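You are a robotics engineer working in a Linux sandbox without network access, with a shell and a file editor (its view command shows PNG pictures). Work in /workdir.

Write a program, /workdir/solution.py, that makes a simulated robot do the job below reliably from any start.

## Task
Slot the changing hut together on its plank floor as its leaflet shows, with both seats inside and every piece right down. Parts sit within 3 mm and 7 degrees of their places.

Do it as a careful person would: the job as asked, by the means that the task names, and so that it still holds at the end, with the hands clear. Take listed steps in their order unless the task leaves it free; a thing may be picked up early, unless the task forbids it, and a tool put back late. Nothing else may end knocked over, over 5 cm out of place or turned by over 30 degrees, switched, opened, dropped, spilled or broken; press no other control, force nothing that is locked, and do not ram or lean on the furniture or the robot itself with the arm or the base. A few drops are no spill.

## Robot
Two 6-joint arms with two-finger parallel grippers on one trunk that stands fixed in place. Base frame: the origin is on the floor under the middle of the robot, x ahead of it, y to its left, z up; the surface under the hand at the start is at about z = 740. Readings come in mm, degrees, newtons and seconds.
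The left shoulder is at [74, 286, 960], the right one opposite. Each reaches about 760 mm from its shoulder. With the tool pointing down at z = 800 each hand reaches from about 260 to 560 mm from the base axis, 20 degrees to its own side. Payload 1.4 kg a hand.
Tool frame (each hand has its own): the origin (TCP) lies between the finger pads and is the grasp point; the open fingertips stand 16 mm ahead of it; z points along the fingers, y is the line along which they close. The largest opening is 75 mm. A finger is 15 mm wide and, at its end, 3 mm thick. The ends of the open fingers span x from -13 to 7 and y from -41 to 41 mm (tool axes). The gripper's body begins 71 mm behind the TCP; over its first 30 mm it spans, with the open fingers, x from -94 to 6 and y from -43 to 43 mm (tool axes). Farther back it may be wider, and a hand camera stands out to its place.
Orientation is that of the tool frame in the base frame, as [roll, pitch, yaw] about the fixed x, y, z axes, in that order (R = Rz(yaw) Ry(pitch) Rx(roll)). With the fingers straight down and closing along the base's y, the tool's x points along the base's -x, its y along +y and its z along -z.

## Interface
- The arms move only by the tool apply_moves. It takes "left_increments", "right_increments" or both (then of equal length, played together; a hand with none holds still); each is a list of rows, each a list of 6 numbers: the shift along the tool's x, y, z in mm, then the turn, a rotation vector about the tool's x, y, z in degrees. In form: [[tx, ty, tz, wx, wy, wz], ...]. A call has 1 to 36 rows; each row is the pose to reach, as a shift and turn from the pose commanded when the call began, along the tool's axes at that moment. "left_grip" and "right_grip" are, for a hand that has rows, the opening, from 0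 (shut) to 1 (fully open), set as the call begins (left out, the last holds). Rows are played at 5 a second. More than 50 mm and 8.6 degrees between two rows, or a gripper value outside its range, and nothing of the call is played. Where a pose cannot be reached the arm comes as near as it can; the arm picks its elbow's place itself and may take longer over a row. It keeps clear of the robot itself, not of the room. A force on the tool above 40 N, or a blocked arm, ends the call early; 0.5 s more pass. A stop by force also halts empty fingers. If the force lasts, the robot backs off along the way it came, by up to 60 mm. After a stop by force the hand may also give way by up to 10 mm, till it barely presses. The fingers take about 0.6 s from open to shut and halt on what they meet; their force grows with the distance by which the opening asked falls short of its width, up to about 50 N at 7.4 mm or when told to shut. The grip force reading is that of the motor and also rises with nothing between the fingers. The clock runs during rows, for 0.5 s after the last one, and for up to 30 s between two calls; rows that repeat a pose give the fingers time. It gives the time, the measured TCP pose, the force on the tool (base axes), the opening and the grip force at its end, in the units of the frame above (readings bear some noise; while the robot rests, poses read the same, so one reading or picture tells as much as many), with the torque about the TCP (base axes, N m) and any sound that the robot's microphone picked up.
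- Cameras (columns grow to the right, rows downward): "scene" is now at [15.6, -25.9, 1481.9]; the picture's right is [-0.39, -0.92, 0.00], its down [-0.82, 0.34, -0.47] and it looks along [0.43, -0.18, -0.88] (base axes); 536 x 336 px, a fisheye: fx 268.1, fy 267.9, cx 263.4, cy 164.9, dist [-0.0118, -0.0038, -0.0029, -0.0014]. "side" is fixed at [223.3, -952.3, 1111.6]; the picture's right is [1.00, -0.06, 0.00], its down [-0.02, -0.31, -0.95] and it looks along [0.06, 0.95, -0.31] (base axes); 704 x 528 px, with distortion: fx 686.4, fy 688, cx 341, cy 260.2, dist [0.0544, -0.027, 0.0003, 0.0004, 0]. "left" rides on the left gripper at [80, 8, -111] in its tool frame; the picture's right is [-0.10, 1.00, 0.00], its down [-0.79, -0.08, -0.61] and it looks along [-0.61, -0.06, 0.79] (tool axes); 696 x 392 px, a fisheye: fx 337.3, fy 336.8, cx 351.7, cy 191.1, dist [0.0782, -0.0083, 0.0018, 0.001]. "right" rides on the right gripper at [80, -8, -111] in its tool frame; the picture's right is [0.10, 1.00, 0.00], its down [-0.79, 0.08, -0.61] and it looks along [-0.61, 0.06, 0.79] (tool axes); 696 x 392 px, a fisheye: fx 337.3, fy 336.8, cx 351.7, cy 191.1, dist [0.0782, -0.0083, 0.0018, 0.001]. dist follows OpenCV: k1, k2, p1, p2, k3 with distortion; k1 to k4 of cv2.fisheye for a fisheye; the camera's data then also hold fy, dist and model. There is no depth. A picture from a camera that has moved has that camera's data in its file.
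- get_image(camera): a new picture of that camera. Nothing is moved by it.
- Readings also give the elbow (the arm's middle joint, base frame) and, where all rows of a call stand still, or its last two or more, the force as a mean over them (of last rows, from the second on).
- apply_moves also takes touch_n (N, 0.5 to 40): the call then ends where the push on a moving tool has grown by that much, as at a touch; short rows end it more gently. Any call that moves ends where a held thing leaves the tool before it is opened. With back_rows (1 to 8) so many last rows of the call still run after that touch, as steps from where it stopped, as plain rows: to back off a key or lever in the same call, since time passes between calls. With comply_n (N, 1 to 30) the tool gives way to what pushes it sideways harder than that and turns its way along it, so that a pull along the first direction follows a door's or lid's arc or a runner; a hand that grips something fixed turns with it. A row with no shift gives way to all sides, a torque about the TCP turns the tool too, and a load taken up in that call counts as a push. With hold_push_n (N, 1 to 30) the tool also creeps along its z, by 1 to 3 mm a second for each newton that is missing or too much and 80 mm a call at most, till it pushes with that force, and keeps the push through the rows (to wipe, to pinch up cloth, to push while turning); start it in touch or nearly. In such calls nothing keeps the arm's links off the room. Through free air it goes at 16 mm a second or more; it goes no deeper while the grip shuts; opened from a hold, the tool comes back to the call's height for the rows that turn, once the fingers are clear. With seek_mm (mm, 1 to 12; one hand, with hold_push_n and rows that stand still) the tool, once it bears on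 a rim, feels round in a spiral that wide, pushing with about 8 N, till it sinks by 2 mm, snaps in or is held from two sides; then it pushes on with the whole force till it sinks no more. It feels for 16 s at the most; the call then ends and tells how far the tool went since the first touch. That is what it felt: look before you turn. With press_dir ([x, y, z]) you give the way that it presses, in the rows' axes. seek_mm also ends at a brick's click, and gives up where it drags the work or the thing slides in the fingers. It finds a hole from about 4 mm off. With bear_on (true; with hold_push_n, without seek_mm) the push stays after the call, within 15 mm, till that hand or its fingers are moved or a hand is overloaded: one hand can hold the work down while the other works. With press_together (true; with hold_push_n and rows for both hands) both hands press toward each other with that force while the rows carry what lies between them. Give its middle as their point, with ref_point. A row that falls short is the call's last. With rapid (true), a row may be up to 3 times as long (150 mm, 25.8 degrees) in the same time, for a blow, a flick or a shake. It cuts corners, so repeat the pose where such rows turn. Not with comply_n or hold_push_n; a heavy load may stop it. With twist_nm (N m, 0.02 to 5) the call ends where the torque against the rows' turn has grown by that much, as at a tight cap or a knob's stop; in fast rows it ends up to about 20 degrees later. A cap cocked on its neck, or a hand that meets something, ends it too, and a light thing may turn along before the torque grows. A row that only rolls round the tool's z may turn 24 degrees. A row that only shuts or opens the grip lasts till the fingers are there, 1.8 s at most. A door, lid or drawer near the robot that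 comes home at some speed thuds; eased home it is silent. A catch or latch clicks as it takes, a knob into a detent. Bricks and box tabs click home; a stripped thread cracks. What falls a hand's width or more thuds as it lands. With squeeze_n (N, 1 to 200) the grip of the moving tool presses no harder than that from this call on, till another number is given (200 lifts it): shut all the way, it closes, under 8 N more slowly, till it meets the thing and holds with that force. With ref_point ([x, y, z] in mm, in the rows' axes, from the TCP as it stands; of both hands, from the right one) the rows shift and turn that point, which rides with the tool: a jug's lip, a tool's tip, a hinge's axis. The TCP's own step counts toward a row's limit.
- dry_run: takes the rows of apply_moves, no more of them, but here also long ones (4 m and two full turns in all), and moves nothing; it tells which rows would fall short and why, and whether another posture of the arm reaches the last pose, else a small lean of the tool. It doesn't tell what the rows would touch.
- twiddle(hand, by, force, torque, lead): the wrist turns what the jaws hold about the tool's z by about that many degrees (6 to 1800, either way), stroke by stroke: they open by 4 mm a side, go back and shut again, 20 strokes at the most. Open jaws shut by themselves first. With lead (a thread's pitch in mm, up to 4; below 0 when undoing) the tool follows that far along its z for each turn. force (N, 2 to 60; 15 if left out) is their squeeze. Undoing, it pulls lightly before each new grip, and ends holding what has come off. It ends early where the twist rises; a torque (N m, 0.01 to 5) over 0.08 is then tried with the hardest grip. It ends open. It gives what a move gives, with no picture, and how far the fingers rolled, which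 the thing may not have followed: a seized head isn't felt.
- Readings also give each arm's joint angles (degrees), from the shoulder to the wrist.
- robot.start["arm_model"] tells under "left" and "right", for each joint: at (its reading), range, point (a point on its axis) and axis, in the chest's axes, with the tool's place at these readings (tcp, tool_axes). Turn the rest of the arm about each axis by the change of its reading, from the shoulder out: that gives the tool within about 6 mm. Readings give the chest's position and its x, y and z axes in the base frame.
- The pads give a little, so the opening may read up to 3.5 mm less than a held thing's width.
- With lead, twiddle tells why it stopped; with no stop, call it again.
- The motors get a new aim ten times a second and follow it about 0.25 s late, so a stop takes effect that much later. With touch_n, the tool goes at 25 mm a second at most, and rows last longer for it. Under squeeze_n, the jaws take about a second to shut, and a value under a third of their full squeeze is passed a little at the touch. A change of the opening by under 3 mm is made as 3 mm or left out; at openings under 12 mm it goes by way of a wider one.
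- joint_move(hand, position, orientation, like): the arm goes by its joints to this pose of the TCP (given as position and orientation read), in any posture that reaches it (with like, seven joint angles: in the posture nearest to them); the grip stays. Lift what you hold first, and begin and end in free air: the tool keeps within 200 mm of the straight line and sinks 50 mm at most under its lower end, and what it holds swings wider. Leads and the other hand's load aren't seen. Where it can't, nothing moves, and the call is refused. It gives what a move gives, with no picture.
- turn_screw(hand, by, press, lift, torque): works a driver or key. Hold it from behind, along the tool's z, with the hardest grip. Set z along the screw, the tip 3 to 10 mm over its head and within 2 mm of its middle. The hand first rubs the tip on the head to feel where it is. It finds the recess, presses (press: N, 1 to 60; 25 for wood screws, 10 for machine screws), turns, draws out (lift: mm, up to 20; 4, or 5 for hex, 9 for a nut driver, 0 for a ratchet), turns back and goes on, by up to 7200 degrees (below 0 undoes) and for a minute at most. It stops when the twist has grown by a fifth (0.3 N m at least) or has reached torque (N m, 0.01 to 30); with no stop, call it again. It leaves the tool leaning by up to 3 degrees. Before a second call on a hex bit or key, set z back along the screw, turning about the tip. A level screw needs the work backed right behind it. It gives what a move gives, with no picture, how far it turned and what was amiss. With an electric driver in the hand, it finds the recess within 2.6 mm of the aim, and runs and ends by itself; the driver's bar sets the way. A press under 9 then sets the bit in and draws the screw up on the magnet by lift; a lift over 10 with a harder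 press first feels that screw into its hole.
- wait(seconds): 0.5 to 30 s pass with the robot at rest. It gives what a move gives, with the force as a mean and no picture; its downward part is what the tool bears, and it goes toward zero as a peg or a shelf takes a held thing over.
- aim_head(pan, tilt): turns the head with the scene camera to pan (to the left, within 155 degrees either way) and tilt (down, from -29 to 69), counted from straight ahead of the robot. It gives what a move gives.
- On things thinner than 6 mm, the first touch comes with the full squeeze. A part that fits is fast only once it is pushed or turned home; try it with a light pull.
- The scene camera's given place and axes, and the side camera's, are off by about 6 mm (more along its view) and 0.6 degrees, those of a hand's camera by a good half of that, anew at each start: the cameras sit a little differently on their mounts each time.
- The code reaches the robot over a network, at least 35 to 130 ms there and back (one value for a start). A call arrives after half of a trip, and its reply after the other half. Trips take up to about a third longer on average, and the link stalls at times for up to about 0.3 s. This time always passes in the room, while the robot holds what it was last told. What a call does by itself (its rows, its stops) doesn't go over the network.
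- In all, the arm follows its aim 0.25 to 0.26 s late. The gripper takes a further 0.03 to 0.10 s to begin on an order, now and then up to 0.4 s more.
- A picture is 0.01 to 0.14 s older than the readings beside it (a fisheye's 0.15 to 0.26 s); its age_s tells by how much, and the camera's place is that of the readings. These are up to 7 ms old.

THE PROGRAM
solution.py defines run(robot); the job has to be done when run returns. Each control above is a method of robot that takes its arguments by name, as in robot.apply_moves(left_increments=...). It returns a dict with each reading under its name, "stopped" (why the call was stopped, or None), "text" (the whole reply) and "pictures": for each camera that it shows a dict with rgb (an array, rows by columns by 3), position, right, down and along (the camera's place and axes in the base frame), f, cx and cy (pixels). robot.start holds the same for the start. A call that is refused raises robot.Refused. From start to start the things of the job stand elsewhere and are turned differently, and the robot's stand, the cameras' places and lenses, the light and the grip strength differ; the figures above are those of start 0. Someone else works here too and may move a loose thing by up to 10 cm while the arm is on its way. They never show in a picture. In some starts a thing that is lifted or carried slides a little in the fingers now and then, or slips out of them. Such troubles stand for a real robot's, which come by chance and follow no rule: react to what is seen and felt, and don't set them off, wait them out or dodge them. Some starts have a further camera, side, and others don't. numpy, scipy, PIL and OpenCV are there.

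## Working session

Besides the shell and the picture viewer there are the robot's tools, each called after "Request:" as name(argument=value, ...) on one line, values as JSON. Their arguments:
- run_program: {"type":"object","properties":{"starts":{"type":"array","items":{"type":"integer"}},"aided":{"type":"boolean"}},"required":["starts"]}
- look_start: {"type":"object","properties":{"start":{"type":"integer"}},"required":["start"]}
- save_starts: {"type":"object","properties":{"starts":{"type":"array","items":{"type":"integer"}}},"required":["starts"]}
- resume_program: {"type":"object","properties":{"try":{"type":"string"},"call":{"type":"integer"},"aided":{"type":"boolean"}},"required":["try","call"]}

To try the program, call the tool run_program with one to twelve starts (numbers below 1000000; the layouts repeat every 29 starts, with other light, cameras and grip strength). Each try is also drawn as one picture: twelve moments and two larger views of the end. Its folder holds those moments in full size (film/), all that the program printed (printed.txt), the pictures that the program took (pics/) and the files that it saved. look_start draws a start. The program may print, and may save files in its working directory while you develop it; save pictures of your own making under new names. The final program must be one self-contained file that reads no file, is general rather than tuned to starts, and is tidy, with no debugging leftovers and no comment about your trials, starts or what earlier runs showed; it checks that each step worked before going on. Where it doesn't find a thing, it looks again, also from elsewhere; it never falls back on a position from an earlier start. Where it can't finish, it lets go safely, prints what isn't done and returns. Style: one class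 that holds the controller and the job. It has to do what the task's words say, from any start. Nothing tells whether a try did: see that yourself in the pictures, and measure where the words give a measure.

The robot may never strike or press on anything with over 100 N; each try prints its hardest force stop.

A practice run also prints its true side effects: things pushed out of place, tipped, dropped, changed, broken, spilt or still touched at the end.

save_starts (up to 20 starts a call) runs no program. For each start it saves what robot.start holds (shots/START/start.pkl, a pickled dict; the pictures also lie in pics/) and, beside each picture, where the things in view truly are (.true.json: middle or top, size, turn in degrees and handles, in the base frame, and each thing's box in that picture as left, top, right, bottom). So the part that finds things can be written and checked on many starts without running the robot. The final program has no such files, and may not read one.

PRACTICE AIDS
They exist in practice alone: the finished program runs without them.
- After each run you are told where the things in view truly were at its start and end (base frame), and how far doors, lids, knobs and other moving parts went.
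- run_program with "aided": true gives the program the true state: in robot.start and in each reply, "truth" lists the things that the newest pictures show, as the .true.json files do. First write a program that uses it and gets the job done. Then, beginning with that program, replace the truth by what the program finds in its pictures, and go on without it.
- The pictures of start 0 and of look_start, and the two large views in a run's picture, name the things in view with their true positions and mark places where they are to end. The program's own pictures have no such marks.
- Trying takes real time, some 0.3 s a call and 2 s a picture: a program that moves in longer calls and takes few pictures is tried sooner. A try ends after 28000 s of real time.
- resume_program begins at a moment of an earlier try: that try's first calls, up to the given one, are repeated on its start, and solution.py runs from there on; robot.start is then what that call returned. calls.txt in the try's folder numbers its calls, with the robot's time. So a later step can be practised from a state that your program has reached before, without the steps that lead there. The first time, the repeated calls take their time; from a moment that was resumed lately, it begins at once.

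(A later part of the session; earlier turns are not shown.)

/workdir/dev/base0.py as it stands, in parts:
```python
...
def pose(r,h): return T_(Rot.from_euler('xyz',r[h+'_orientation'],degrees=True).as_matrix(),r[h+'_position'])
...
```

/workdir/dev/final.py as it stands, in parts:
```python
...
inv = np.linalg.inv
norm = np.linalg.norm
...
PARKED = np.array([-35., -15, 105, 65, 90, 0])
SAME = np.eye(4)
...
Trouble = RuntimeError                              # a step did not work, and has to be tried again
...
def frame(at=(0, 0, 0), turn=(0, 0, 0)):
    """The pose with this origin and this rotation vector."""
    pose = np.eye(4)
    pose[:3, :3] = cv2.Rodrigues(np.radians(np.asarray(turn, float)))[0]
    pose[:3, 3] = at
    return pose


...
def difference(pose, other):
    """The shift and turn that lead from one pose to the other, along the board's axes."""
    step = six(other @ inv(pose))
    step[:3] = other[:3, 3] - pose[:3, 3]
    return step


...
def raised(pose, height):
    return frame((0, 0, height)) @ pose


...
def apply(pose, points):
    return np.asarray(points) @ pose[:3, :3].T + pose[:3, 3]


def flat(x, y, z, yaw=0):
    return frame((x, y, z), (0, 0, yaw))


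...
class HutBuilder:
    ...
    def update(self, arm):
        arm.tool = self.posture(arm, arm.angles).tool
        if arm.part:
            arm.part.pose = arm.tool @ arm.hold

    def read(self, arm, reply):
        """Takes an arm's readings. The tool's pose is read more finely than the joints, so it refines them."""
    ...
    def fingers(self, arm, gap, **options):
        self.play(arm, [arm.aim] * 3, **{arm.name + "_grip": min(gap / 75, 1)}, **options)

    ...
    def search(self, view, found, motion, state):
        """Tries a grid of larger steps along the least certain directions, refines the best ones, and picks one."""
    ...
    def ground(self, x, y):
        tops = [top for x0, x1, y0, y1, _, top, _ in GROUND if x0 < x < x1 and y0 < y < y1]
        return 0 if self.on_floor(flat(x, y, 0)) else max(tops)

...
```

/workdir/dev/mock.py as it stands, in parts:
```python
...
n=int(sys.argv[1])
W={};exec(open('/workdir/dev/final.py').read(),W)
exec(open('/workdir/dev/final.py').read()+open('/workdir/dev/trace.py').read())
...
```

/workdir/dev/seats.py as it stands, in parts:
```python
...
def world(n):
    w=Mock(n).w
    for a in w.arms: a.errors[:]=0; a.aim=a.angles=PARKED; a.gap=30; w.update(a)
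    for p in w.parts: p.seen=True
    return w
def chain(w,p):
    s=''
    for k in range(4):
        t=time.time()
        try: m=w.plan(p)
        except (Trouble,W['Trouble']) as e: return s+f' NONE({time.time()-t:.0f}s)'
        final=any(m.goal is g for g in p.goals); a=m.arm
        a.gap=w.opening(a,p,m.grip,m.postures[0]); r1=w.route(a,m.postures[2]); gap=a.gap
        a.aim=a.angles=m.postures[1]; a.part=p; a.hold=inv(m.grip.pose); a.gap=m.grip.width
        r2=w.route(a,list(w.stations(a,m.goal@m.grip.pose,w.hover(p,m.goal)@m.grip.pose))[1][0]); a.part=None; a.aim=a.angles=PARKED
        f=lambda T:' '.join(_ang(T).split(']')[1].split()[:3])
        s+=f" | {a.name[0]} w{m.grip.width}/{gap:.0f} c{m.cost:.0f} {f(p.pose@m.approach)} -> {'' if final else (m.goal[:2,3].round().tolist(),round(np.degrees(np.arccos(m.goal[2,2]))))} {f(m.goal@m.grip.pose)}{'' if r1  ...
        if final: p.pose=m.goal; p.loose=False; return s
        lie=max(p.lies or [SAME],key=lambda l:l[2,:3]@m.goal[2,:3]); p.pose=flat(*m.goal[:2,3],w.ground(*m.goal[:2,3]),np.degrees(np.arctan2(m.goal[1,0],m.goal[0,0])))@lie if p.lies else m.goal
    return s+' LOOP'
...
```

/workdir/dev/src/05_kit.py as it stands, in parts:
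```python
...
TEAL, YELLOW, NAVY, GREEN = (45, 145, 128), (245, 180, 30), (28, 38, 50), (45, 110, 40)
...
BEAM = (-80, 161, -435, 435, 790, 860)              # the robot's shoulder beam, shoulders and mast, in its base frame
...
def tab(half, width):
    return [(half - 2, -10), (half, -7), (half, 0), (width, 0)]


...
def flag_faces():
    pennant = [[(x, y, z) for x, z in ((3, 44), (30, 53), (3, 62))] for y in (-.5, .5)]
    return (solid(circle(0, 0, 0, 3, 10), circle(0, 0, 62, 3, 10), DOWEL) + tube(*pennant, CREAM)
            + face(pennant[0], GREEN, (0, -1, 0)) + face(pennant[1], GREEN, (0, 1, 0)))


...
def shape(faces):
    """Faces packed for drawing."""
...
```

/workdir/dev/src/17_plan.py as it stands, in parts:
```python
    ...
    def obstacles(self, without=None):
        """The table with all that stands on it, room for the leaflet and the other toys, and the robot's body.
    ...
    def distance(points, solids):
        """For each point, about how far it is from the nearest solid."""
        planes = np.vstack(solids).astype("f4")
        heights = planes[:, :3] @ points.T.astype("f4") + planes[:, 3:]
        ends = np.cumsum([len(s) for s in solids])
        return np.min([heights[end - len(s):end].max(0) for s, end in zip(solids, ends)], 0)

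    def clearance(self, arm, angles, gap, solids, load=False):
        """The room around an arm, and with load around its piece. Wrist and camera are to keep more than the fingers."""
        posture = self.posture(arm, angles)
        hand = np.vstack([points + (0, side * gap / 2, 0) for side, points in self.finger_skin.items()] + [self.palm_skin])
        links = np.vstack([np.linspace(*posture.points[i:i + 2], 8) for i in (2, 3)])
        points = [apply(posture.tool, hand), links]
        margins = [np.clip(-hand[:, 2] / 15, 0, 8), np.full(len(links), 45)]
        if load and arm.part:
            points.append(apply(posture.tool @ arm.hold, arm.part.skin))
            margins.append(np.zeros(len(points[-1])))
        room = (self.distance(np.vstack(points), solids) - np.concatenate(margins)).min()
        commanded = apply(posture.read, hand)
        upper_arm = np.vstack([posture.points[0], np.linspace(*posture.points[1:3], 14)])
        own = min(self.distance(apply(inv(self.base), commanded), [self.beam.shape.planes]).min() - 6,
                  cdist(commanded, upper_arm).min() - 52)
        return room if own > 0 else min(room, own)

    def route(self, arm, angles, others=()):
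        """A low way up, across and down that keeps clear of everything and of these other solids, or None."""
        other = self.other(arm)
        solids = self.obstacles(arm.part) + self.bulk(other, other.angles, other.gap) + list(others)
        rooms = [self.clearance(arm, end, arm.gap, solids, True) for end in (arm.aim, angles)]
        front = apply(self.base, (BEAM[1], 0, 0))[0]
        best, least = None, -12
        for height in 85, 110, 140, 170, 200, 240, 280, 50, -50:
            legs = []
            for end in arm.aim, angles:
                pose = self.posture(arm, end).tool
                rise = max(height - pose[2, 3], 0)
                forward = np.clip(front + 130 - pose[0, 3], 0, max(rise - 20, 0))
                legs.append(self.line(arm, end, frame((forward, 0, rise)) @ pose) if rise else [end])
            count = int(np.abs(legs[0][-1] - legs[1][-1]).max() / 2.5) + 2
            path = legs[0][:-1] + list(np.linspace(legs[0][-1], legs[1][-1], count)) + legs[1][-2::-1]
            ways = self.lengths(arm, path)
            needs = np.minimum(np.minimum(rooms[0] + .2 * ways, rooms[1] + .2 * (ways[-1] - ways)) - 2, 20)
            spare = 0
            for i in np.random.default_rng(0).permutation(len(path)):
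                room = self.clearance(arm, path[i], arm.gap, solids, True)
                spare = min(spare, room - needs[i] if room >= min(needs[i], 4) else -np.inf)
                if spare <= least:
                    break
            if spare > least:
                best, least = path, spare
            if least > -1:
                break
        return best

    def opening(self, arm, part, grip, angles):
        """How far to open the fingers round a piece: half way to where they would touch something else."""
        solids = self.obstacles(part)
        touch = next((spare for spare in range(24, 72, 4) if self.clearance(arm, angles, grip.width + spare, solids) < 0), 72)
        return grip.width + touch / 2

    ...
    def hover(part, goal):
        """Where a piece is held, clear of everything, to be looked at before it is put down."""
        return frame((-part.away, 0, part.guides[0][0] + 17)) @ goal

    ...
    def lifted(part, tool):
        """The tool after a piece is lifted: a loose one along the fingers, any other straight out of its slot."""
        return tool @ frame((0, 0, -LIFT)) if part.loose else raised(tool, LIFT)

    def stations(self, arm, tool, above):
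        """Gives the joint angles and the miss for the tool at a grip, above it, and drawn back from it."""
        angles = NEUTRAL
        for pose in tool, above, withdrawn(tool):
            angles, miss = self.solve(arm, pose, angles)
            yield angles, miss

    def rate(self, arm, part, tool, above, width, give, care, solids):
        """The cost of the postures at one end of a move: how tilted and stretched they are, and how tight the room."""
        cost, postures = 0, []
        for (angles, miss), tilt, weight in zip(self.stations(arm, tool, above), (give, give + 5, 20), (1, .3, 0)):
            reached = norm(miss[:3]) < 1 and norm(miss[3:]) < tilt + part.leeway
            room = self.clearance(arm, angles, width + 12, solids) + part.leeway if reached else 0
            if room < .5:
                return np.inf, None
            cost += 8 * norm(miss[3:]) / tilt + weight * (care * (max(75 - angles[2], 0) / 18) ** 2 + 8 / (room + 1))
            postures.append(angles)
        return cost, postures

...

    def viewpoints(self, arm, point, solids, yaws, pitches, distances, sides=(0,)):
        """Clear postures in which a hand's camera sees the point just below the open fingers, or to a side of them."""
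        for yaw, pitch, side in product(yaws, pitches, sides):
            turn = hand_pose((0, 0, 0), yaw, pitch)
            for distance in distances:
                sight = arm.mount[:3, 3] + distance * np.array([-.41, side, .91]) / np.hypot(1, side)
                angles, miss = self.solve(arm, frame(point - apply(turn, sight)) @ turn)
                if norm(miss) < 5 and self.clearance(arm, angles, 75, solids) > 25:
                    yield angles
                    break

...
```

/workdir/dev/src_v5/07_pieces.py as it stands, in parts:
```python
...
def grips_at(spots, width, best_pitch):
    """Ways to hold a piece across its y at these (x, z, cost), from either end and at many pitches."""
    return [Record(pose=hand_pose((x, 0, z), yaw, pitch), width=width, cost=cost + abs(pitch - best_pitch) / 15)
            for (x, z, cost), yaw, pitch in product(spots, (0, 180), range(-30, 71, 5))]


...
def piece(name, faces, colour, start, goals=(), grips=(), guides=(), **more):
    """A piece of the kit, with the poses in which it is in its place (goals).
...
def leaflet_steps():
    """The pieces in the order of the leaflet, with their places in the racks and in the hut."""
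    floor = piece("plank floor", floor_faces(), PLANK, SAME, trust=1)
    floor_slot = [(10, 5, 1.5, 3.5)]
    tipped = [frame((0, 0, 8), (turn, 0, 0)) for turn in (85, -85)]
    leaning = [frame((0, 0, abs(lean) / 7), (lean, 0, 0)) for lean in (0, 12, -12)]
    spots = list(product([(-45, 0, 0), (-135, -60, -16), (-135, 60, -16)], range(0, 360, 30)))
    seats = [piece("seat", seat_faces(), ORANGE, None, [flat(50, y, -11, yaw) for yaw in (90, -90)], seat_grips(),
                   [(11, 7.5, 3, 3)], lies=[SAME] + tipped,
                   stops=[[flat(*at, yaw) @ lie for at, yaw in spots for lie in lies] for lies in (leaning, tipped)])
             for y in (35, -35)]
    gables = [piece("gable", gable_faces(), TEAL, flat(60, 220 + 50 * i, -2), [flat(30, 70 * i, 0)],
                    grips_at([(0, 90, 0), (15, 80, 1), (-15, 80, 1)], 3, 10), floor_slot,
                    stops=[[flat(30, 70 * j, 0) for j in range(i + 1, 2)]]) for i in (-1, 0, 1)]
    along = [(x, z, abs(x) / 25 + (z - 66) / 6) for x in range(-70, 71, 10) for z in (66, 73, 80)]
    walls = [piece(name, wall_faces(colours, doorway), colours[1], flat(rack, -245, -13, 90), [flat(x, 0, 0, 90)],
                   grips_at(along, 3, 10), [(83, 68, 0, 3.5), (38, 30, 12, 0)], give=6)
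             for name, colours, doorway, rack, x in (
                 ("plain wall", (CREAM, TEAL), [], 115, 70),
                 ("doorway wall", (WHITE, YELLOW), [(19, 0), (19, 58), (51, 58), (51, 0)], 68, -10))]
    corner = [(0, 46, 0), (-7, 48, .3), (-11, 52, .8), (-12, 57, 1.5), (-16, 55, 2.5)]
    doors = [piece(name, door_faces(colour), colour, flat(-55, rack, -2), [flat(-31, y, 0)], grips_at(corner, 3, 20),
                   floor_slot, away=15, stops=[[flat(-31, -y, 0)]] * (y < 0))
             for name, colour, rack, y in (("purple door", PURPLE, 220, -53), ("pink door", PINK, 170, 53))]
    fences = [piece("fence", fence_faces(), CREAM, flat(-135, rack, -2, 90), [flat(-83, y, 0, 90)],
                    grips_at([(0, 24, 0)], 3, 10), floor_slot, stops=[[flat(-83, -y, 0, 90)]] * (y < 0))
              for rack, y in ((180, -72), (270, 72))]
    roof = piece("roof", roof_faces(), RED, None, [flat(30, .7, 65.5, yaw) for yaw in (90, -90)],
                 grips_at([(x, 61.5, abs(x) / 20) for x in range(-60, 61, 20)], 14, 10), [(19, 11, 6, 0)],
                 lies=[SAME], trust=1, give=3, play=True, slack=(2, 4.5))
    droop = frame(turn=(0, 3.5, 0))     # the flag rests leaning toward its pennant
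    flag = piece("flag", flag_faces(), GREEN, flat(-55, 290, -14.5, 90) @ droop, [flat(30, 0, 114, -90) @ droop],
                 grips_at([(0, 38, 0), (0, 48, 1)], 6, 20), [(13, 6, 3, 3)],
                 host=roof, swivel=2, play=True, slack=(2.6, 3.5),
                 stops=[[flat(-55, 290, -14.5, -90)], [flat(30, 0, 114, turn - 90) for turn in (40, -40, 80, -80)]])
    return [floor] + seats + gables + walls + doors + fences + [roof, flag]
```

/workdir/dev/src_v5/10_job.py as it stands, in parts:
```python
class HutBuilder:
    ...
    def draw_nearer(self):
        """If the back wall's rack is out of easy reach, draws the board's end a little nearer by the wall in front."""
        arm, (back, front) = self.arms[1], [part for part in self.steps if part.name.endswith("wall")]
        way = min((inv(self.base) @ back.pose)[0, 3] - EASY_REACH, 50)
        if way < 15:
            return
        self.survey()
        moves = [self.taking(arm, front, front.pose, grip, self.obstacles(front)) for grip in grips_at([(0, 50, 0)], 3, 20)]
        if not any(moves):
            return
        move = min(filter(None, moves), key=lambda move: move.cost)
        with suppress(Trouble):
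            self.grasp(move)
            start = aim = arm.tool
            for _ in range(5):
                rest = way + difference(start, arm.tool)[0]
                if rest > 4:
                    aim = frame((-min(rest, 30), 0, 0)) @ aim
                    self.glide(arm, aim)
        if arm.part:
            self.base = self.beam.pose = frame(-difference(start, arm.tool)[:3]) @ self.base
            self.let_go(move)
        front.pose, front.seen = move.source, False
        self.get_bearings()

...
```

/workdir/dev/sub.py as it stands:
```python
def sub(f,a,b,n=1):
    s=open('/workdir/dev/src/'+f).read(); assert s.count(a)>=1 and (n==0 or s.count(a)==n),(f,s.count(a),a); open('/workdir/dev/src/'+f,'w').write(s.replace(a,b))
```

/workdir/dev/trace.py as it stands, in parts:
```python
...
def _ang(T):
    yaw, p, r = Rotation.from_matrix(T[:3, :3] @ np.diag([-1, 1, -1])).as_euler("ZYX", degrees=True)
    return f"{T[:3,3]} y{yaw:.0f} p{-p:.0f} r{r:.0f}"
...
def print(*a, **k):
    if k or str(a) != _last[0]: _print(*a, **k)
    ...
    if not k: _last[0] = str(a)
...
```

View /tmp/v.png

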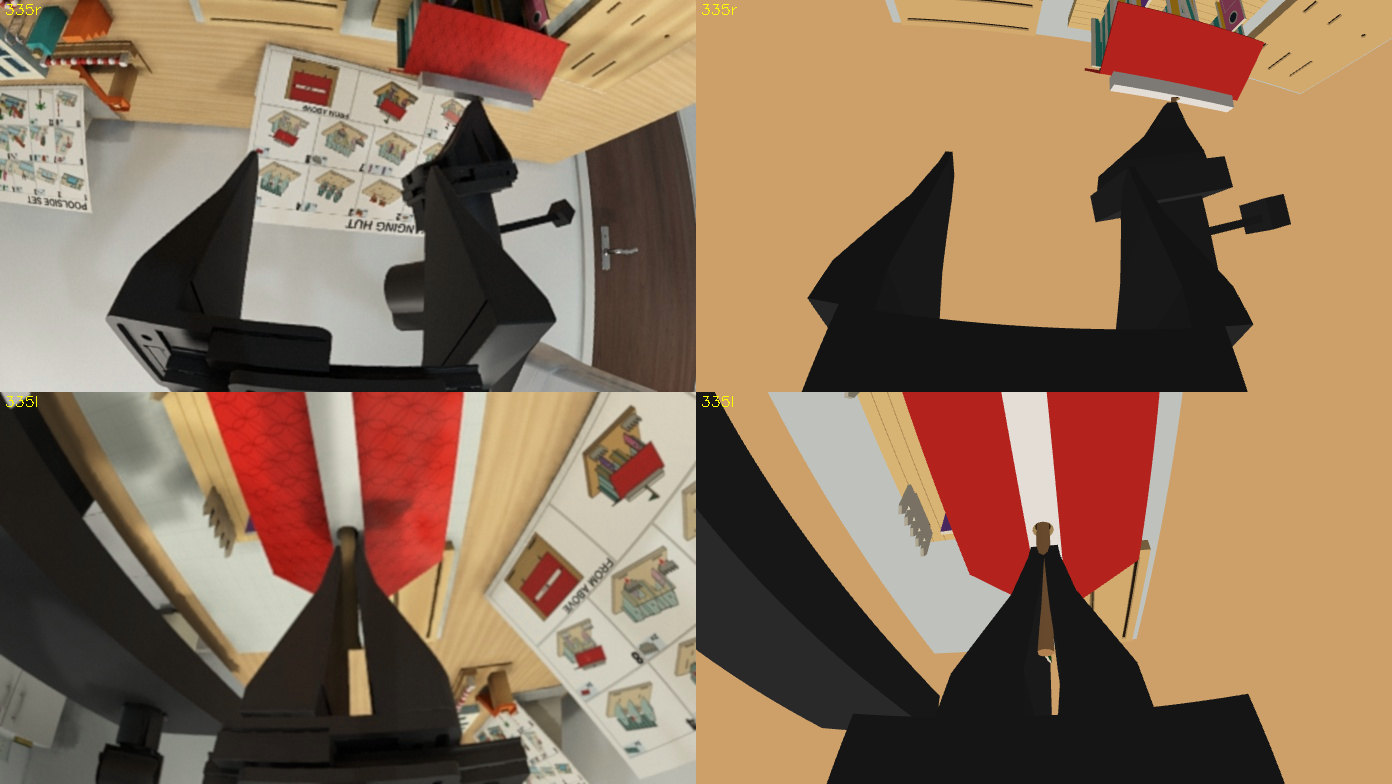

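```bash
cd /workdir; cat > /tmp/ed2.py <<'EOF'
import sys; sys.path.insert(0,'/workdir/dev')
from sub import sub
K='05_kit.py'; P='07_pieces.py'; PL='17_plan.py'; J='10_job.py'
s=open('/workdir/dev/src/'+PL).read()
a=s.index('    def clearance('); b=s.index('    def route(')
s=s[:a]+'''    def hand_skin(self, gap):
        return np.vstack([points + (0, side * gap / 2, 0) for side, points in self.finger_skin.items()] + [self.palm_skin])

    def own_room(self, posture, gap):
        """How far a hand, as it is commanded, stays from where the robot stops it for its beam and upper arm."""
        hand = apply(posture.read, self.hand_skin(gap))
        upper_arm = np.vstack([posture.points[0], np.linspace(*posture.points[1:3], 14)])
        return min(self.distance(apply(inv(self.base), hand), [self.beam.shape.planes]).min() - 6,
                   cdist(hand, upper_arm).min() - 52)

    def clearance(self, arm, angles, gap, solids, load=False):
        """The room around an arm, and with load around its piece. Wrist and camera are to keep more than the fingers."""
        posture, hand = self.posture(arm, angles), self.hand_skin(gap)
        links = np.vstack([np.linspace(*posture.points[i:i + 2], 8) for i in (2, 3)])
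        points = [apply(posture.tool, hand), links]
        margins = [np.clip(-hand[:, 2] / 15, 0, 8), np.full(len(links), 45)]
        if load and arm.part:
            points.append(apply(posture.tool @ arm.hold, arm.part.skin))
            margins.append(np.zeros(len(points[-1])))
        room, own = (self.distance(np.vstack(points), solids) - np.concatenate(margins)).min(), self.own_room(posture, gap)
        return room if own > 0 else min(room, own)

'''+s[b:]
a=s.index('    def rate('); b=s.index('    def viewpoints(')
s=s[:a]+'''    def rate(self, arm, part, tool, above, width, give, care):
        """The postures at one end of a move and their cost: how tilted and stretched they are, and how tight the room."""
        cost, postures = 0, []
        for (angles, miss), tilt, weight in zip(self.stations(arm, tool, above), (give, give + 5, 20), (1, .3, 0)):
            reached = norm(miss[:3]) < 1 and norm(miss[3:]) < tilt + part.leeway
            room = self.clearance(arm, angles, width + 12, self.obstacles(part)) + part.leeway if reached else 0
            if room < .5:
                return Record(cost=np.inf)
            cost += weight * (care * (max(75 - angles[2], 0) / 18) ** 2 + 8 / (room + 1)) + 8 * norm(miss[3:]) / tilt
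            cost += 2 * max(1 - self.own_room(self.posture(arm, angles), width + 24) / 16, 0) ** 2
            postures.append(angles)
        return Record(cost=cost, postures=postures)

    def taking(self, arm, part, grip, source):
        """A move's first half. Close to the beam the hand may lean away from it; a loose piece follows the pads."""
        cramped = part.loose and (inv(self.base) @ source)[0, 3] < BEAM[1] + 90
        ways = []
        for lean in (0, 10, 20)[:3 if cramped else 1]:
            approach = grip.pose @ frame((0, 0, lean / 4), (np.copysign(lean, (source @ grip.pose)[0, 1]), 0, 0))
            tool = source @ approach
            way = self.rate(arm, part, tool, self.lifted(part, tool), grip.width, 16 - lean / 2, .7)
            vars(way).update(arm=arm, part=part, grip=grip, source=source, approach=approach, cost=way.cost + lean / 4)
            ways.append(way)
        return min(ways, key=lambda way: way.cost)

    def placing(self, arm, part, grip, goal):
        """A move's second half."""
        return self.rate(arm, part, goal @ grip.pose, self.hover(part, goal) @ grip.pose, grip.width, part.give, 1)

    def moves(self, part, source, goals, limit, known):
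        """The moves that take a piece to one of these goals for less than the limit. known keeps the rated halves."""
        def half(rate, place):
            key = rate, arm.name, id(grip), id(place)
            if key not in known:
                known[key] = rate(arm, part, grip, place) if (place @ grip.pose)[2, 2] < -.3 else Record(cost=np.inf)
            return known[key]

        for grip, arm in product([grip for grip in part.grips if grip.cost + 1 < limit], self.arms):
            for goal in goals:
                if self.final(part, goal) and grip.cost + half(self.placing, goal).cost >= limit:
                    continue
                move = half(self.taking, source)
                if grip.cost + move.cost >= limit:
                    break
                cost = grip.cost + move.cost + half(self.placing, goal).cost
                if cost < limit:
                    yield Record(**dict(vars(move), goal=goal, cost=cost))

    @staticmethod
    def final(part, goal):
        return any(goal is place for place in part.goals)

    def free(self, part, stops):
        """Those of the stops where the piece would stand clear of the others."""
        solids = self.obstacles(part)
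        return [stop for stop in stops if self.distance(apply(raised(stop, 22), part.skin), solids).min() > 3]

    def plan(self, part):
        """A piece's next move: the first of a way whose moves are as easy as can be, with as little leeway as will do."""
        for part.leeway in 0, 1.5, 3, 5:
            known = {}
            for limit in (99,) if part.leeway else (4, 6, 8, 11, 15, 99):
                move = self.next_move(part, limit, known)
                if move:
                    return move
        raise Trouble("no hand can take it to its place")

    def next_move(self, part, limit, known):
        """A move to the piece's place or, with a lower limit for each further move, to a stop from which it can go on."""
        def best(goals):
            return min(self.moves(part, part.pose, goals, limit, known), key=lambda move: move.cost, default=None)

        move, onward = best(part.goals), part.goals
        for kind in [] if move else part.stops:
            limit, stops = limit - 2, [stop for stop in self.free(part, kind) if norm(difference(part.pose, stop)) > 15]
            for stop in stops:
                if (first := best([stop])) and any(self.moves(part, stop, onward, limit, known)):
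                    return first
            onward = onward + stops
        return move

'''+s[b:]
open('/workdir/dev/src/'+PL,'w').write(s)
sub(J,'''        moves = [self.taking(arm, front, front.pose, grip, self.obstacles(front)) for grip in grips_at([(0, 50, 0)], 3, 20)]
        if not any(moves):
            return
        move = min(filter(None, moves), key=lambda move: move.cost)
''','''        moves = [self.taking(arm, front, grip, front.pose) for grip in grips_at([(0, 50, 0)], 3, 20)]
        move = min(moves, key=lambda move: move.cost + move.grip.cost)
        if move.cost == np.inf:
            return
''')
sub(P,'for at, yaw in spots for lie in lies]','for lie in lies for at, yaw in spots]')
sub(P,'[(11, 7.5, 3, 3)], lies=[SAME] + tipped,','[(11, 7.5, 3, 3)], lies=[SAME] + tipped, swivel=2.5,')
sub(P,'''    droop = frame(turn=(0, 3.5, 0))     # the flag rests leaning toward its pennant
    flag = piece("flag", flag_faces(), GREEN, flat(-55, 290, -14.5, 90) @ droop, [flat(30, 0, 114, -90) @ droop],
                 grips_at([(0, 38, 0), (0, 48, 1)], 6, 20), [(13, 6, 3, 3)],
                 host=roof, swivel=2, play=True, slack=(2.6, 3.5),
                 stops=[[flat(-55, 290, -14.5, -90)], [flat(30, 0, 114, turn - 90) for turn in (40, -40, 80, -80)]])''',
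'''    droop = frame((-.5, 0, 0), (0, 4, 0))       # the flag rests leaning toward its pennant
    racked, *turned = [flat(-55, 290, -13, yaw) @ droop for yaw in (90, -90, -45, 0)]
    flag = piece("flag", flag_faces(), GREEN, racked, [flat(30, 0, 114, -90) @ droop],
                 grips_at([(0, 38, 0), (0, 48, 1)], 6, 25), [(13, 8, 0, 0)], stops=[turned], host=roof, swivel=2, play=True)''')
EOF
python3 /tmp/ed2.py; dev/build.sh; grep -n "48.5" dev/src/*; sed -n 1,60p dev/mock.py
```

```text
dev/src/25_seeing.py:137:                    place[:3, 3] = apply(part.host.pose, (0, 0, 48.5))
# mock.py N [Fx Fy]: runs the program against a simple stand-in for the simulator
import sys,os,json,glob,pickle
os.environ['OMP_NUM_THREADS']='1';os.environ['OPENBLAS_NUM_THREADS']='1'
n=int(sys.argv[1])
W={};exec(open('/workdir/dev/final.py').read(),W)
exec(open('/workdir/dev/final.py').read()+open('/workdir/dev/trace.py').read())
cv2.setNumThreads(1)
def layout(n):
    T={}
    for f in glob.glob(f'/workdir/shots/{n}/pics/*.true.json'):
        for t in list(json.load(open(f)).values())[0] if 'things' not in json.load(open(f)) else json.load(open(f))['things']: T[(t['name'],tuple(t['centre']))]=t
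    d=list(T.values()); F=None
    for t in d:
        if t['name']=='plank floor': F=np.array(t['centre'][:2])
    for t in d:
        if F is None and t['name']=='hut work board': F=np.array(t['centre'][:2])+(20,0)
        if F is None and t['name']=='doorway wall': F=np.array(t['centre'][:2])+(-68,245)
    loose=[]
    for t in d:
        if t['name'] in('cabin seat','cabin roof'):
            c=np.array(t['centre'])-(*F,762); h=14 if 'seat' in t['name'] else 30.5
            loose.append((t['name'][6:],flat(*c,t['yaw'])@frame(turn=(t['tilt'],0,0))@frame((0,0,-h))))
    return F,loose
class Mock:
    mock=True
    class Refused(Exception): pass
    def __init__(s,n):
        s.start=pickle.load(open(f'/workdir/shots/{n}/start.pkl','rb')); s.rng=np.random.default_rng(n)
        F,loose=layout(n)
        if len(sys.argv)>3: F=np.array([float(x) for x in sys.argv[2:4]])
        s.w=w=W['HutBuilder'](s); s.k=k=W['HutBuilder'](s); s.t=0
        w.base=w.beam.pose=flat(-F[0],-F[1],-762) if F[0]<500 else inv(flat(485,F[1]-1,762,-3.4)); k.base=np.eye(4)
        for a in k.arms: a.low=a.low-(3,3,14,2,3,3); a.high=a.high+(3,3,3,2,3,3); a.cmd=k.posture(a,a.angles).read
        for a in w.arms:
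            a.errors[:6]=s.rng.normal(0,1.2,6); a.errors[6:12]=(0,.1,.1,.3,.3,0); a.mount=a.mount@frame(s.rng.normal(0,2.5,3),s.rng.normal(0,.2,3)); w.update(a)
        for p in w.parts:
            if p.pose is None:
                i=[i for i,l in enumerate(loose) if l[0]==p.name]
                p.pose=loose.pop(i[0])[1] if i else flat(-38,-245,-16,90) if p.name=='roof' else flat(-150,-120,-16,30)
                if p.name=='seat': p.pose=raised(p.pose,w.ground(*p.pose[:2,3])-apply(p.pose,p.skin)[:,2].min())
        s.homes=[(p.name.split()[-1],q) for p in w.steps for q in p.goals[:1]+([p.pose] if not p.loose else [])]
        s.head=(0,69); s.worst={}
    def reply(s,stopped=None,text=''):
        r=dict(stopped=stopped,text=text,time=s.t,pictures={})
        for a,b in zip(s.k.arms,s.w.arms):
            T=s.k.posture(a,b.angles).read; q=np.zeros(7); q[JOINTS]=b.angles
            r.update({a.name+'_position':T[:3,3].round(1),a.name+'_orientation':Rotation.from_matrix(T[:3,:3]).as_euler('xyz',degrees=True).round(1),a.name+'_joint angles':q.round(1),a.name+'_finger_gap':b.gap,a.name+'_wrist_force':[0,0,0]})
        return r
    def aim_head(s,pan,tilt): s.head=(pan,tilt); return s.reply()
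    def wait(s,seconds): return s.reply()
    def joint_move(s,**k): raise s.Refused("no")
    def apply_moves(s,**kw):
        w=s.w; text=''
        for a,b in zip(s.k.arms,w.arms):
            rows=kw.get(a.name+'_increments')
            if rows is None: continue
            assert 1<=len(rows)<=36
            g=kw.get(a.name+'_grip')
            if g is not None:
                assert 0<=g<=1
```

```bash
cd /workdir; cat > /tmp/ed3.py <<'EOF'
import sys; sys.path.insert(0,'/workdir/dev')
from sub import sub
P='07_pieces.py'
sub(P,'''    droop = frame((-.5, 0, 0), (0, 4, 0))       # the flag rests leaning toward its pennant
    racked, *turned = [flat(-55, 290, -13, yaw) @ droop for yaw in (90, -90, -45, 0)]
    flag = piece("flag", flag_faces(), GREEN, racked, [flat(30, 0, 114, -90) @ droop],
                 grips_at([(0, 38, 0), (0, 48, 1)], 6, 25), [(13, 8, 0, 0)], stops=[turned], host=roof, swivel=2, play=True)''',
'''    droop = frame(turn=(0, 2, 0))       # half as far as the flag leans toward its pennant when it is let go
    racked, *turned = [flat(-55, 290, -13, yaw) @ droop for yaw in (90, -90, -45, 0)]
    flag = piece("flag", flag_faces(), GREEN, racked @ droop, [flat(30, 0, 114, -90) @ droop],
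                 grips_at([(0, 38, 0), (0, 48, 1)], 6, 25), [(13, 8, 0, 0)],
                 stops=[turned], host=roof, swivel=2, play=True)''')
EOF
python3 /tmp/ed3.py; dev/build.sh
cat > dev/tab.py <<'EOF'
# tab.py PATTERN [N...]: plans the pieces whose names match, with true places
import re
exec(open('/workdir/dev/seats.py').read().split("def chain")[0])
pat,args=args[0],args[1:]
def chain(w,p,routes=True):
    s=''
    for k in range(4):
        t=time.time()
        try: m=w.plan(p)
        except (Trouble,W['Trouble']) as e: return s+f' NONE({time.time()-t:.0f}s)'
        t=time.time()-t
        final=any(m.goal is g for g in p.goals); a=m.arm
        pl=w.placing(a,p,m.grip,m.goal)
        a.gap=w.opening(a,p,m.grip,m.postures[0]); r1=not routes or w.route(a,m.postures[2]); gap=a.gap
        own=min(w.own_room(w.posture(a,q),gap) for q in m.postures+pl.postures)
        a.aim=a.angles=m.postures[1]; a.part=p; a.hold=inv(m.grip.pose); a.gap=m.grip.width
        r2=not routes or w.route(a,pl.postures[1]); a.part=None; a.aim=a.angles=PARKED
        f=lambda T:''.join(_ang(T).split(']')[1].split()[:3]).replace('r-0','').replace('r0','')
        s+=f" |{a.name[0]}{'W' if m.grip.width>40 else ''} c{m.cost:.0f} {f(p.pose@m.approach)} e{m.postures[0][2]:.0f}>{'' if final else '['+str(round(np.degrees(np.arccos(m.goal[2,2]))))+']'}{f(m.goal@m.grip.pose)} e{pl.postures[0][2]:.0f}{f' o{own:.0f}' if own<10 else ''}{f' L{p.leeway}' if p.leeway else ''}{'' if r1 else ' NOWAY1'}{'' if r2 else ' NOWAY2'}{f' {t:.0f}s' if t>8 else ''}"
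        if final: p.pose=m.goal; p.loose=False; return s
        lie=max(p.lies or [SAME],key=lambda l:l[2,:3]@m.goal[2,:3]); p.pose=flat(*m.goal[:2,3],w.ground(*m.goal[:2,3]),np.degrees(np.arctan2(m.goal[1,0],m.goal[0,0])))@lie if p.lies else m.goal
    return s+' LOOP'
for n in map(int,args or range(29)):
    w=world(n); out=f"{n} {inv(w.base)[:2,3].round().astype(int)}"
    for p in w.steps:
        if re.search(pat,p.name): out+=f"  {p.name[:3].upper()}"+chain(w,p)
        else: p.pose=p.goals[0]; p.loose=False
    print(out,flush=True)
EOF
(python3 dev/tab.py 'door$|fence|roof|flag' 0 4 7 6 8 2 25 > /tmp/t1.txt & python3 dev/tab.py 'door$|fence|roof|flag' 10 20 12 14 1 3 > /tmp/t2.txt; wait); cat /tmp/t1.txt /tmp/t2.txt
```

```text
0 [ 360 -130]  PUR |r c6 y0p20 e83>y0p20 e138  PIN |l c6 y0p20 e118>y0p20 e83  FEN |r c4 y90p10 e101>y90p10 e141 o6  FEN |l c4 y-90p10 e143>y-90p10 e90 o6  ROO |r c1 y90p10 e131>y90p10 e95  FLA |l c3 y90p6 e133>[2]y-90p8 e129 |r c2 y90p27 e76>y90p27 e100
4 [360 -80]  PUR |r c6 y0p20 e64>y0p20 e131  PIN |r c6 y0p20 e83>y0p20 e111  FEN |r c4 y90p10 e85>y90p10 e135 o6  FEN |l c4 y-90p10 e150>y-90p10 e104 o6  ROO |r c1 y86p10 e131>y90p10 e86  FLA |l c5 y90p21 e131>y-90p23 e54
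7 [360 -30]  PUR |l c6 y0p20 e143>y0p20 e81  PIN |l c6 y0p20 e136>y0p20 e110  FEN |l c4 y-90p10 e145>y-90p10 e75 o6  FEN |l c4 y-90p10 e155>y-90p10 e115 o6  ROO |r c1 y90p10 e133>y90p10 e76  FLA |l c2 y90p21 e136>y-90p23 e71
6 [360  20]  PUR |l c7 y0p20 e147>y0p20 e96 o7  PIN |l c6 y0p20 e142>y0p20 e120  FEN |l c4 y-90p10 e151>y-90p10 e92 o6  FEN |l c4 y-90p10 e158>y-90p10 e125 o6  ROO |r c2 y88p15 e151>y90p15 e68  FLA |l c2 y90p21 e139>y-90p23 e82
8 [360  70]  PUR |l c7 y0p15 e144>y0p15 e104 L1.5  PIN |l c7 y0p20 e147>y0p20 e129 o7  FEN |l c4 y-90p10 e156>y-90p10 e105 o6  FEN |l c4 y-90p10 e157>y-90p10 e134 o6  ROO |r c2 y90p30 e134>y90p30 e74  FLA |l c2 y90p21 e140>y-90p23 e91
2 [410 -80]  PUR |r c5 y0p35 e68>y0p35 e135  PIN |r c5 y0p25 e78>y0p25 e106  FEN |r c2 y90p10 e77>y90p10 e124  FEN |l c2 y-90p10 e140>y-90p10 e94  ROO |r c1 y90p10 e121>y90p10 e70  FLA |l c1 y90p21 e120>[2]y-90p23 e127 |r c3 y90p42 e68>y90p42 e91
25 [410 -30]  PUR |l c5 y0p35 e147>y0p35 e85  PIN |l c5 y0p25 e131>y0p25 e105  FEN |l c3 y-90p15 e138>y-90p15 e72  FEN |l c2 y-90p10 e145>y-90p10 e106  ROO |r c2 y90p20 e121>y90p20 e69  FLA |l c3 y90p31 e121>y-90p33 e66
10 [ 460 -130]  PUR |r c5 y0p40 e83>y0p40 e135  PIN |l c4 y0p35 e113>y0p35 e77  FEN |r c2 y90p10 e83>y90p10 e117  FEN |l c2 y-90p15 e126>y-90p15 e73  ROO |r c2 y-90p-0 e102>y-90p-0 e68  FLA |l c2 y90p16 e103>[2]y-90p18 e109 |r c3 y90p42 e70>y90p42 e75
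20 [460 -80]  PUR |r c5 y0p45 e69>y0p45 e134  PIN |r c4 y0p35 e78>y0p35 e105  FEN |r c2 y90p10 e65>y90p10 e112  FEN |l c2 y-90p10 e129>y-90p10 e81  ROO |r c3 y-90p-10 e103>y-90p-10 e68  FLA |l c1 y90p21 e106>[2]y-90p23 e113 |r c4 y90p47 e60>y90p47 e75
12 [460 -30]  PUR |l c5 y0p40 e141>y0p40 e81  PIN |l c4 y0p35 e131>y0p35 e105  FEN |r c3 y90p25 e71>y90p25 e114  FEN |l c2 y-90p10 e133>y-90p10 e94  ROO |r c3 y-90p-20 e105>y-90p-20 e69  FLA |l c6 y90p41 e103>y-90p43 e58
14 [460  70]  PUR |l c5 y0p40 e147>y0p40 e108  PIN |l c4 y0p35 e140>y0p35 e123  FEN |l c2 y-90p10 e134>y-90p10 e83  FEN |l c2 y-90p10 e134>y-90p10 e111  ROO |r c4 y90p50 e111>y90p50 e64  FLA |l c3 y90p36 e114>y-90p38 e68
1 [485 -81]  PUR |l c5 y0p50 e138>y0p50 e72  PIN |l c4 y0p35 e117>y0p35 e88  FEN |r c3 y90p20 e69>y90p20 e112  FEN |l c2 y-90p10 e120>y-90p10 e74  ROO |r c3 y-86p40 e106>y90p40 e68  FLA |l c1 y-90p29 e100>[2]y90p27 e92 |r c7 y90p47 e42>y90p47 e68
3 [485 -31]  PUR |l c4 y0p40 e134>y0p40 e79  PIN |l c4 y0p35 e124>y0p35 e100  FEN |r c4 y90p30 e68>y90p30 e112  FEN |l c2 y-90p10 e123>y-90p10 e86  ROO |r c4 y90p45 e103>y90p45 e68  FLA |l c1 y90p21 e99>[2]y-45p23 e112 |l c5 y-45p58 e137>y-90p58 e60
```

```bash
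cd /workdir; grep -h "PLAN.*purple" runs/01[68]_start{37,69,52,40,44}/trace.txt | cut -c1-170; cat > /tmp/d.py <<'EOF'
exec(open('/workdir/dev/seats.py').read().split("def chain")[0])
w=world(8)
for p in w.steps[:7]: p.pose=p.goals[0]; p.loose=False
p=w.steps[7]; a=w.arms[0]; solids=w.obstacles(p)
for g in p.grips[:21]:
    s=f"{_ang(g.pose)}"
    for tool,above in ((p.pose@g.pose,raised(p.pose@g.pose,28)),(p.goals[0]@g.pose,w.hover(p,p.goals[0])@g.pose)):
        for q,miss in w.stations(a,tool,above): s+=f" | e{q[2]:.0f} m{norm(miss[:3]):.0f},{norm(miss[3:]):.0f} r{w.clearance(a,q,15,solids):.0f} o{w.own_room(w.posture(a,q),15):.0f}"
    if 4<p.grips.index(g)<14: print(s)
print(a.high)
EOF
python3 /tmp/d.py
```

```text
[ 1005|2218] PLAN c424 purple door right final=True cost 3.0 w3 from [-62.0 220.0  46.0] y180 p-20 r0 to [-39.7 -46.5  48.0] y176 p-20 r0 (1.0s)
[ 1050|2259] PLAN c439 purple door left final=True cost 2.5 w3 from [-68.4 215.0  53.4] y-2 p19 r6 to [-48.3 -45.8  55.0] y-4 p20 r0 (1.3s)
[  567|1083] PLAN c217 purple door left final=False cost 1.8 w3 from [-67.0 220.0  55.0] y0 p15 r0 to [-41.4  52.6  57.0] y0 p15 r-0 (5.6s)
[  646|1178] PLAN c246 purple door left final=True cost 2.8 w3 from [-46.3  53.4  54.8] y-2 p25 r1 to [-46.3 -52.8  55.0] y-0 p25 r0 (1.7s)
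[  541| 951] PLAN c214 purple door right final=True cost 3.0 w3 from [-62.0 220.0  46.0] y180 p-20 r0 to [-37.5 -50.3  48.0] y-180 p-20 r0 (1.8s)
[  591| 996] PLAN c236 purple door right final=True cost 3.5 w3 from [-66.9 214.9  49.7] y177 p-20 r-7 to [-41.6 -52.5  52.0] y-180 p-20 r0 (1.9s)
[  632|1022] PLAN c250 purple door right final=True cost 4.2 w3 from [-69.0 214.3  54.6] y177 p-19 r-8 to [-42.9 -52.7  57.0] y-180 p-20 r0 (1.9s)
[ 1021|1656] PLAN c403 purple door right final=True cost 7.2 w3 from [-85.8 204.0  98.8] y177 p-21 r-15 to [-43.1 -52.8  57.0] y180 p-20 r0 (4.3s)grep: runs/01[68]_start44/trace.txt: No such file or directory
Traceback (most recent call last):
  File "/tmp/d.py", line 9, in <module>
    if 4<p.grips.index(g)<14: print(s)
         ~~~~~~~~~~~~~^^^
ValueError: The truth value of an array with more than one element is ambiguous. Use a.any() or a.all()
```

```bash
cd /workdir; sed -i 's/for g in p.grips\[:21\]:/for g in p.grips[6:14]+p.grips[6+126:14+126]:/; s/if 4<p.grips.index(g)<14: //' /tmp/d.py; python3 /tmp/d.py
```

```text
[ 0.0  0.0 46.0] y0 p-0 r0 | e127 m0,0 r22 o44 | e125 m0,0 r32 o63 | e121 m0,0 r38 o60 | e88 m0,0 r-4 o58 | e89 m0,0 r0 o73 | e82 m0,0 r15 o106
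[ 0.0  0.0 46.0] y0 p5 r0 | e132 m0,0 r22 o35 | e130 m0,0 r32 o56 | e127 m0,0 r38 o50 | e93 m0,0 r-3 o49 | e94 m0,0 r4 o64 | e88 m0,0 r17 o96
[ 0.0  0.0 46.0] y0 p10 r0 | e137 m0,0 r22 o24 | e134 m0,0 r32 o47 | e133 m0,0 r38 o37 | e98 m0,0 r-3 o41 | e99 m0,0 r5 o53 | e94 m0,0 r19 o85
[ 0.0  0.0 46.0] y0 p15 r0 | e142 m0,0 r13 o14 | e139 m0,0 r31 o39 | e138 m0,0 r38 o22 | e103 m0,0 r-3 o31 | e103 m0,0 r7 o43 | e100 m0,0 r22 o73
[ 0.0  0.0 46.0] y0 p20 r0 | e147 m0,0 r4 o5 | e144 m0,0 r29 o30 | e144 m0,0 r27 o8 | e107 m0,0 r-3 o24 | e107 m0,0 r7 o31 | e105 m0,0 r25 o61
[ 0.0  0.0 46.0] y0 p25 r0 | e152 m0,0 r-1 o-0 | e149 m0,0 r17 o18 | e150 m0,0 r-1 o-1 | e111 m0,0 r-2 o14 | e111 m0,0 r7 o19 | e110 m0,0 r26 o47
[ 0.0  0.0 46.0] y0 p30 r0 | e157 m0,0 r-11 o-9 | e154 m0,0 r5 o6 | e155 m0,0 r-2 o-2 | e115 m0,0 r-2 o8 | e115 m0,0 r6 o7 | e114 m0,0 r27 o32
[ 0.0  0.0 46.0] y0 p35 r0 | e162 m0,0 r-18 o-16 | e159 m0,0 r-7 o-6 | e161 m0,0 r-7 o-4 | e119 m0,0 r-4 o-2 | e119 m0,0 r1 o2 | e119 m0,0 r16 o17
[-12.0   0.0  57.0] y0 p-0 r0 | e129 m0,0 r26 o55 | e126 m0,0 r34 o52 | e122 m0,0 r45 o51 | e90 m0,0 r-3 o57 | e91 m0,0 r15 o84 | e83 m0,0 r27 o117
[-12.0   0.0  57.0] y0 p5 r0 | e134 m0,0 r27 o46 | e131 m0,0 r34 o44 | e128 m0,0 r44 o40 | e95 m0,0 r-3 o48 | e96 m0,0 r18 o75 | e89 m0,0 r28 o107
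[-12.0   0.0  57.0] y0 p10 r0 | e139 m0,0 r26 o35 | e136 m0,0 r34 o35 | e133 m0,0 r43 o28 | e100 m0,0 r-2 o37 | e100 m0,0 r19 o64 | e95 m0,0 r31 o96
[-12.0   0.0  57.0] y0 p15 r0 | e144 m0,0 r24 o25 | e140 m0,0 r34 o26 | e139 m0,0 r28 o13 | e104 m0,0 r-1 o27 | e104 m0,0 r20 o54 | e100 m0,0 r33 o84
[-12.0   0.0  57.0] y0 p20 r0 | e149 m0,0 r12 o13 | e145 m0,0 r34 o19 | e144 m0,0 r-4 o-4 | e108 m0,0 r1 o17 | e108 m0,0 r21 o42 | e105 m0,0 r37 o72
[-12.0   0.0  57.0] y0 p25 r0 | e153 m0,0 r0 o1 | e150 m0,0 r27 o18 | e150 m0,0 r-16 o-16 | e112 m0,0 r1 o12 | e112 m0,0 r21 o30 | e110 m0,0 r39 o58
[-12.0   0.0  57.0] y0 p30 r0 | e158 m0,0 r-12 o-11 | e154 m0,0 r16 o17 | e155 m0,0 r-18 o-18 | e116 m0,0 r2 o4 | e116 m0,0 r17 o18 | e114 m0,0 r42 o43
[-12.0   0.0  57.0] y0 p35 r0 | e163 m0,0 r-20 o-19 | e159 m0,0 r4 o5 | e160 m0,0 r-19 o-18 | e120 m0,0 r-5 o-4 | e119 m0,0 r5 o6 | e119 m0,0 r27 o28
[170.0 115.0 172.0  86.0 175.0 115.0]
```

```bash
cd /workdir; cat > /tmp/ed4.py <<'EOF'
import sys; sys.path.insert(0,'/workdir/dev')
from sub import sub
P='07_pieces.py'
sub(P,"floor_slot, away=15, stops=[[flat(-31, -y, 0)]] * (y < 0))","floor_slot, away=15, stops=[[flat(60, 220, -3), flat(60, 170, -3)]])")
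EOF
python3 /tmp/ed4.py; dev/build.sh
(python3 dev/tab.py 'gable|wall|door$' 0 4 7 6 8 2 25 > /tmp/t1.txt & python3 dev/tab.py 'gable|wall|door$' 10 20 12 14 1 3 > /tmp/t2.txt; wait); cat /tmp/t1.txt /tmp/t2.txt
```

```text
0 [ 360 -130]  GAB |r c2 y0p20 e65>y0p20 e118  GAB |r c3 y0p35 e68>y0p35 e126  GAB |l c1 y0p20 e105>y0p20 e67  PLA |r c4 y-90p10 e85>y-90p10 e93  DOO |r c4 y90p10 e103>y90p10 e109  PUR |r c6 y0p20 e83>y0p20 e138  PIN |l c6 y0p20 e118>y0p20 e83
4 [360 -80]  GAB |r c3 y0p35 e68>y0p35 e129  GAB |l c2 y0p30 e116>y0p30 e73  GAB |l c1 y0p10 e98>y0p10 e70  PLA |r c4 y90p10 e89>y90p10 e78 10s  DOO |r c4 y90p10 e104>y90p10 e100  PUR |r c6 y0p20 e64>y0p20 e131  PIN |r c6 y0p20 e83>y0p20 e111
7 [360 -30]  GAB |l c2 y0p35 e122>y0p35 e71  GAB |l c1 y0p15 e104>y0p15 e71  GAB |l c0 y0p10 e102>y0p10 e83  PLA |r c5 y90p20 e90>y90p20 e75 10s  DOO |r c4 y90p10 e103>y90p10 e89  PUR |l c6 y0p20 e143>y0p20 e81  PIN |l c6 y0p20 e136>y0p20 e110
6 [360  20]  GAB |l c1 y0p20 e110>y0p20 e71  GAB |l c1 y0p10 e102>y0p10 e78  GAB |l c0 y0p10 e103>y0p10 e93  PLA |r c5 y90p30 e90>y90p30 e87 10s  DOO |r c4 y90p10 e100>y90p10 e75  PUR |l c7 y0p20 e147>y0p20 e96 o7  PIN |l c6 y0p20 e142>y0p20 e120
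8 [360  70]  GAB |l c1 y0p10 e102>y0p10 e73  GAB |l c1 y0p10 e103>y0p10 e90  GAB |l c0 y0p10 e102>y0p10 e101  PLA |r c5 y90p30 e91>y90p30 e77 10s  DOO |r c4 y90p20 e104>y90p20 e91 10s  PUR |l c1 y0p15 e142>[0]y0p15 e114 |l c5 y0p20 e123>y0p20 e109  PIN |l c7 y0p20 e147>y0p20 e129 o7
2 [410 -80]  GAB |r c3 y0p45 e69>y0p45 e129  GAB |l c3 y0p40 e116>y0p40 e73  GAB |l c1 y0p20 e96>y0p20 e68  PLA |r c5 y90p20 e64>y90p20 e78 11s  DOO |r c4 y90p10 e88>y90p10 e87  PUR |r c5 y0p35 e68>y0p35 e135  PIN |r c5 y0p25 e78>y0p25 e106
25 [410 -30]  GAB |l c3 y0p45 e121>y0p45 e72  GAB |l c2 y0p25 e103>y0p25 e69  GAB |l c1 y0p15 e93>y0p15 e74  PLA |r c5 y90p30 e67>y90p30 e78 11s  DOO |r c4 y90p10 e87>y90p10 e75  PUR |l c5 y0p35 e147>y0p35 e85  PIN |l c5 y0p25 e131>y0p25 e105
10 [ 460 -130]  GAB |r c3 y0p45 e72>y0p45 e122  GAB |r c4 y0p50 e61>y0p50 e120  GAB |l c3 y0p40 e103>y0p40 e67  PLA |r c18 y90p30 e27>y90p30 e59 16s  DOO |r c4 y90p10 e66>y90p10 e80 10s  PUR |r c5 y0p40 e83>y0p40 e135  PIN |l c4 y0p35 e113>y0p35 e77
20 [460 -80]  GAB |r c4 y0p50 e61>y0p50 e123  GAB |l c3 y0p45 e109>y0p45 e67  GAB |l c2 y0p30 e95>y0p30 e67  PLA |r c18 y90p30 e35>y90p30 e50 17s  DOO |r c4 y90p20 e68>y90p20 e79 12s  PUR |r c5 y0p45 e69>y0p45 e134  PIN |r c4 y0p35 e78>y0p35 e105
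12 [460 -30]  GAB |l c4 y0p50 e114>y0p50 e66  GAB |l c3 y0p35 e102>y0p35 e69  GAB |l c1 y0p25 e91>y0p25 e73  PLA |r c17 y90p30 e31>y90p30 e54 17s  DOO |r c5 y90p20 e67>y90p20 e82 9s  PUR |l c5 y0p40 e141>y0p40 e81  PIN |l c4 y0p35 e131>y0p35 e105
14 [460  70]  GAB |l c2 y0p30 e98>y0p30 e70  GAB |l c2 y0p20 e85>y0p20 e72  GAB |l c1 y0p15 e76>y0p15 e76  PLA |r c18 y90p45 e42>y90p45 e46 16s  DOO |r c5 y90p30 e70>y90p30 e69 10s  PUR |l c5 y0p40 e147>y0p40 e108  PIN |l c4 y0p35 e140>y0p35 e123
1 [485 -81]  GAB |r c6 y0p55 e55>y0p55 e122  GAB |l c4 y0p50 e104>y0p50 e68  GAB |l c3 y0p40 e96>y0p40 e74  PLA |r c22 y90p30 e27>y90p30 e52 14s  DOO |r c5 y90p20 e63>y90p20 e69 11s  PUR |l c5 y0p50 e138>y0p50 e72  PIN |l c4 y0p35 e117>y0p35 e88
3 [485 -31]  GAB |l c4 y0p50 e105>y0p50 e62  GAB |l c3 y0p40 e97>y0p40 e70  GAB |l c2 y0p30 e85>y0p30 e71  PLA |r c22 y90p40 e27>y90p40 e53 16s  DOO |r c5 y90p30 e63>y90p30 e82 10s  PUR |l c4 y0p40 e134>y0p40 e79  PIN |l c4 y0p35 e124>y0p35 e100
```

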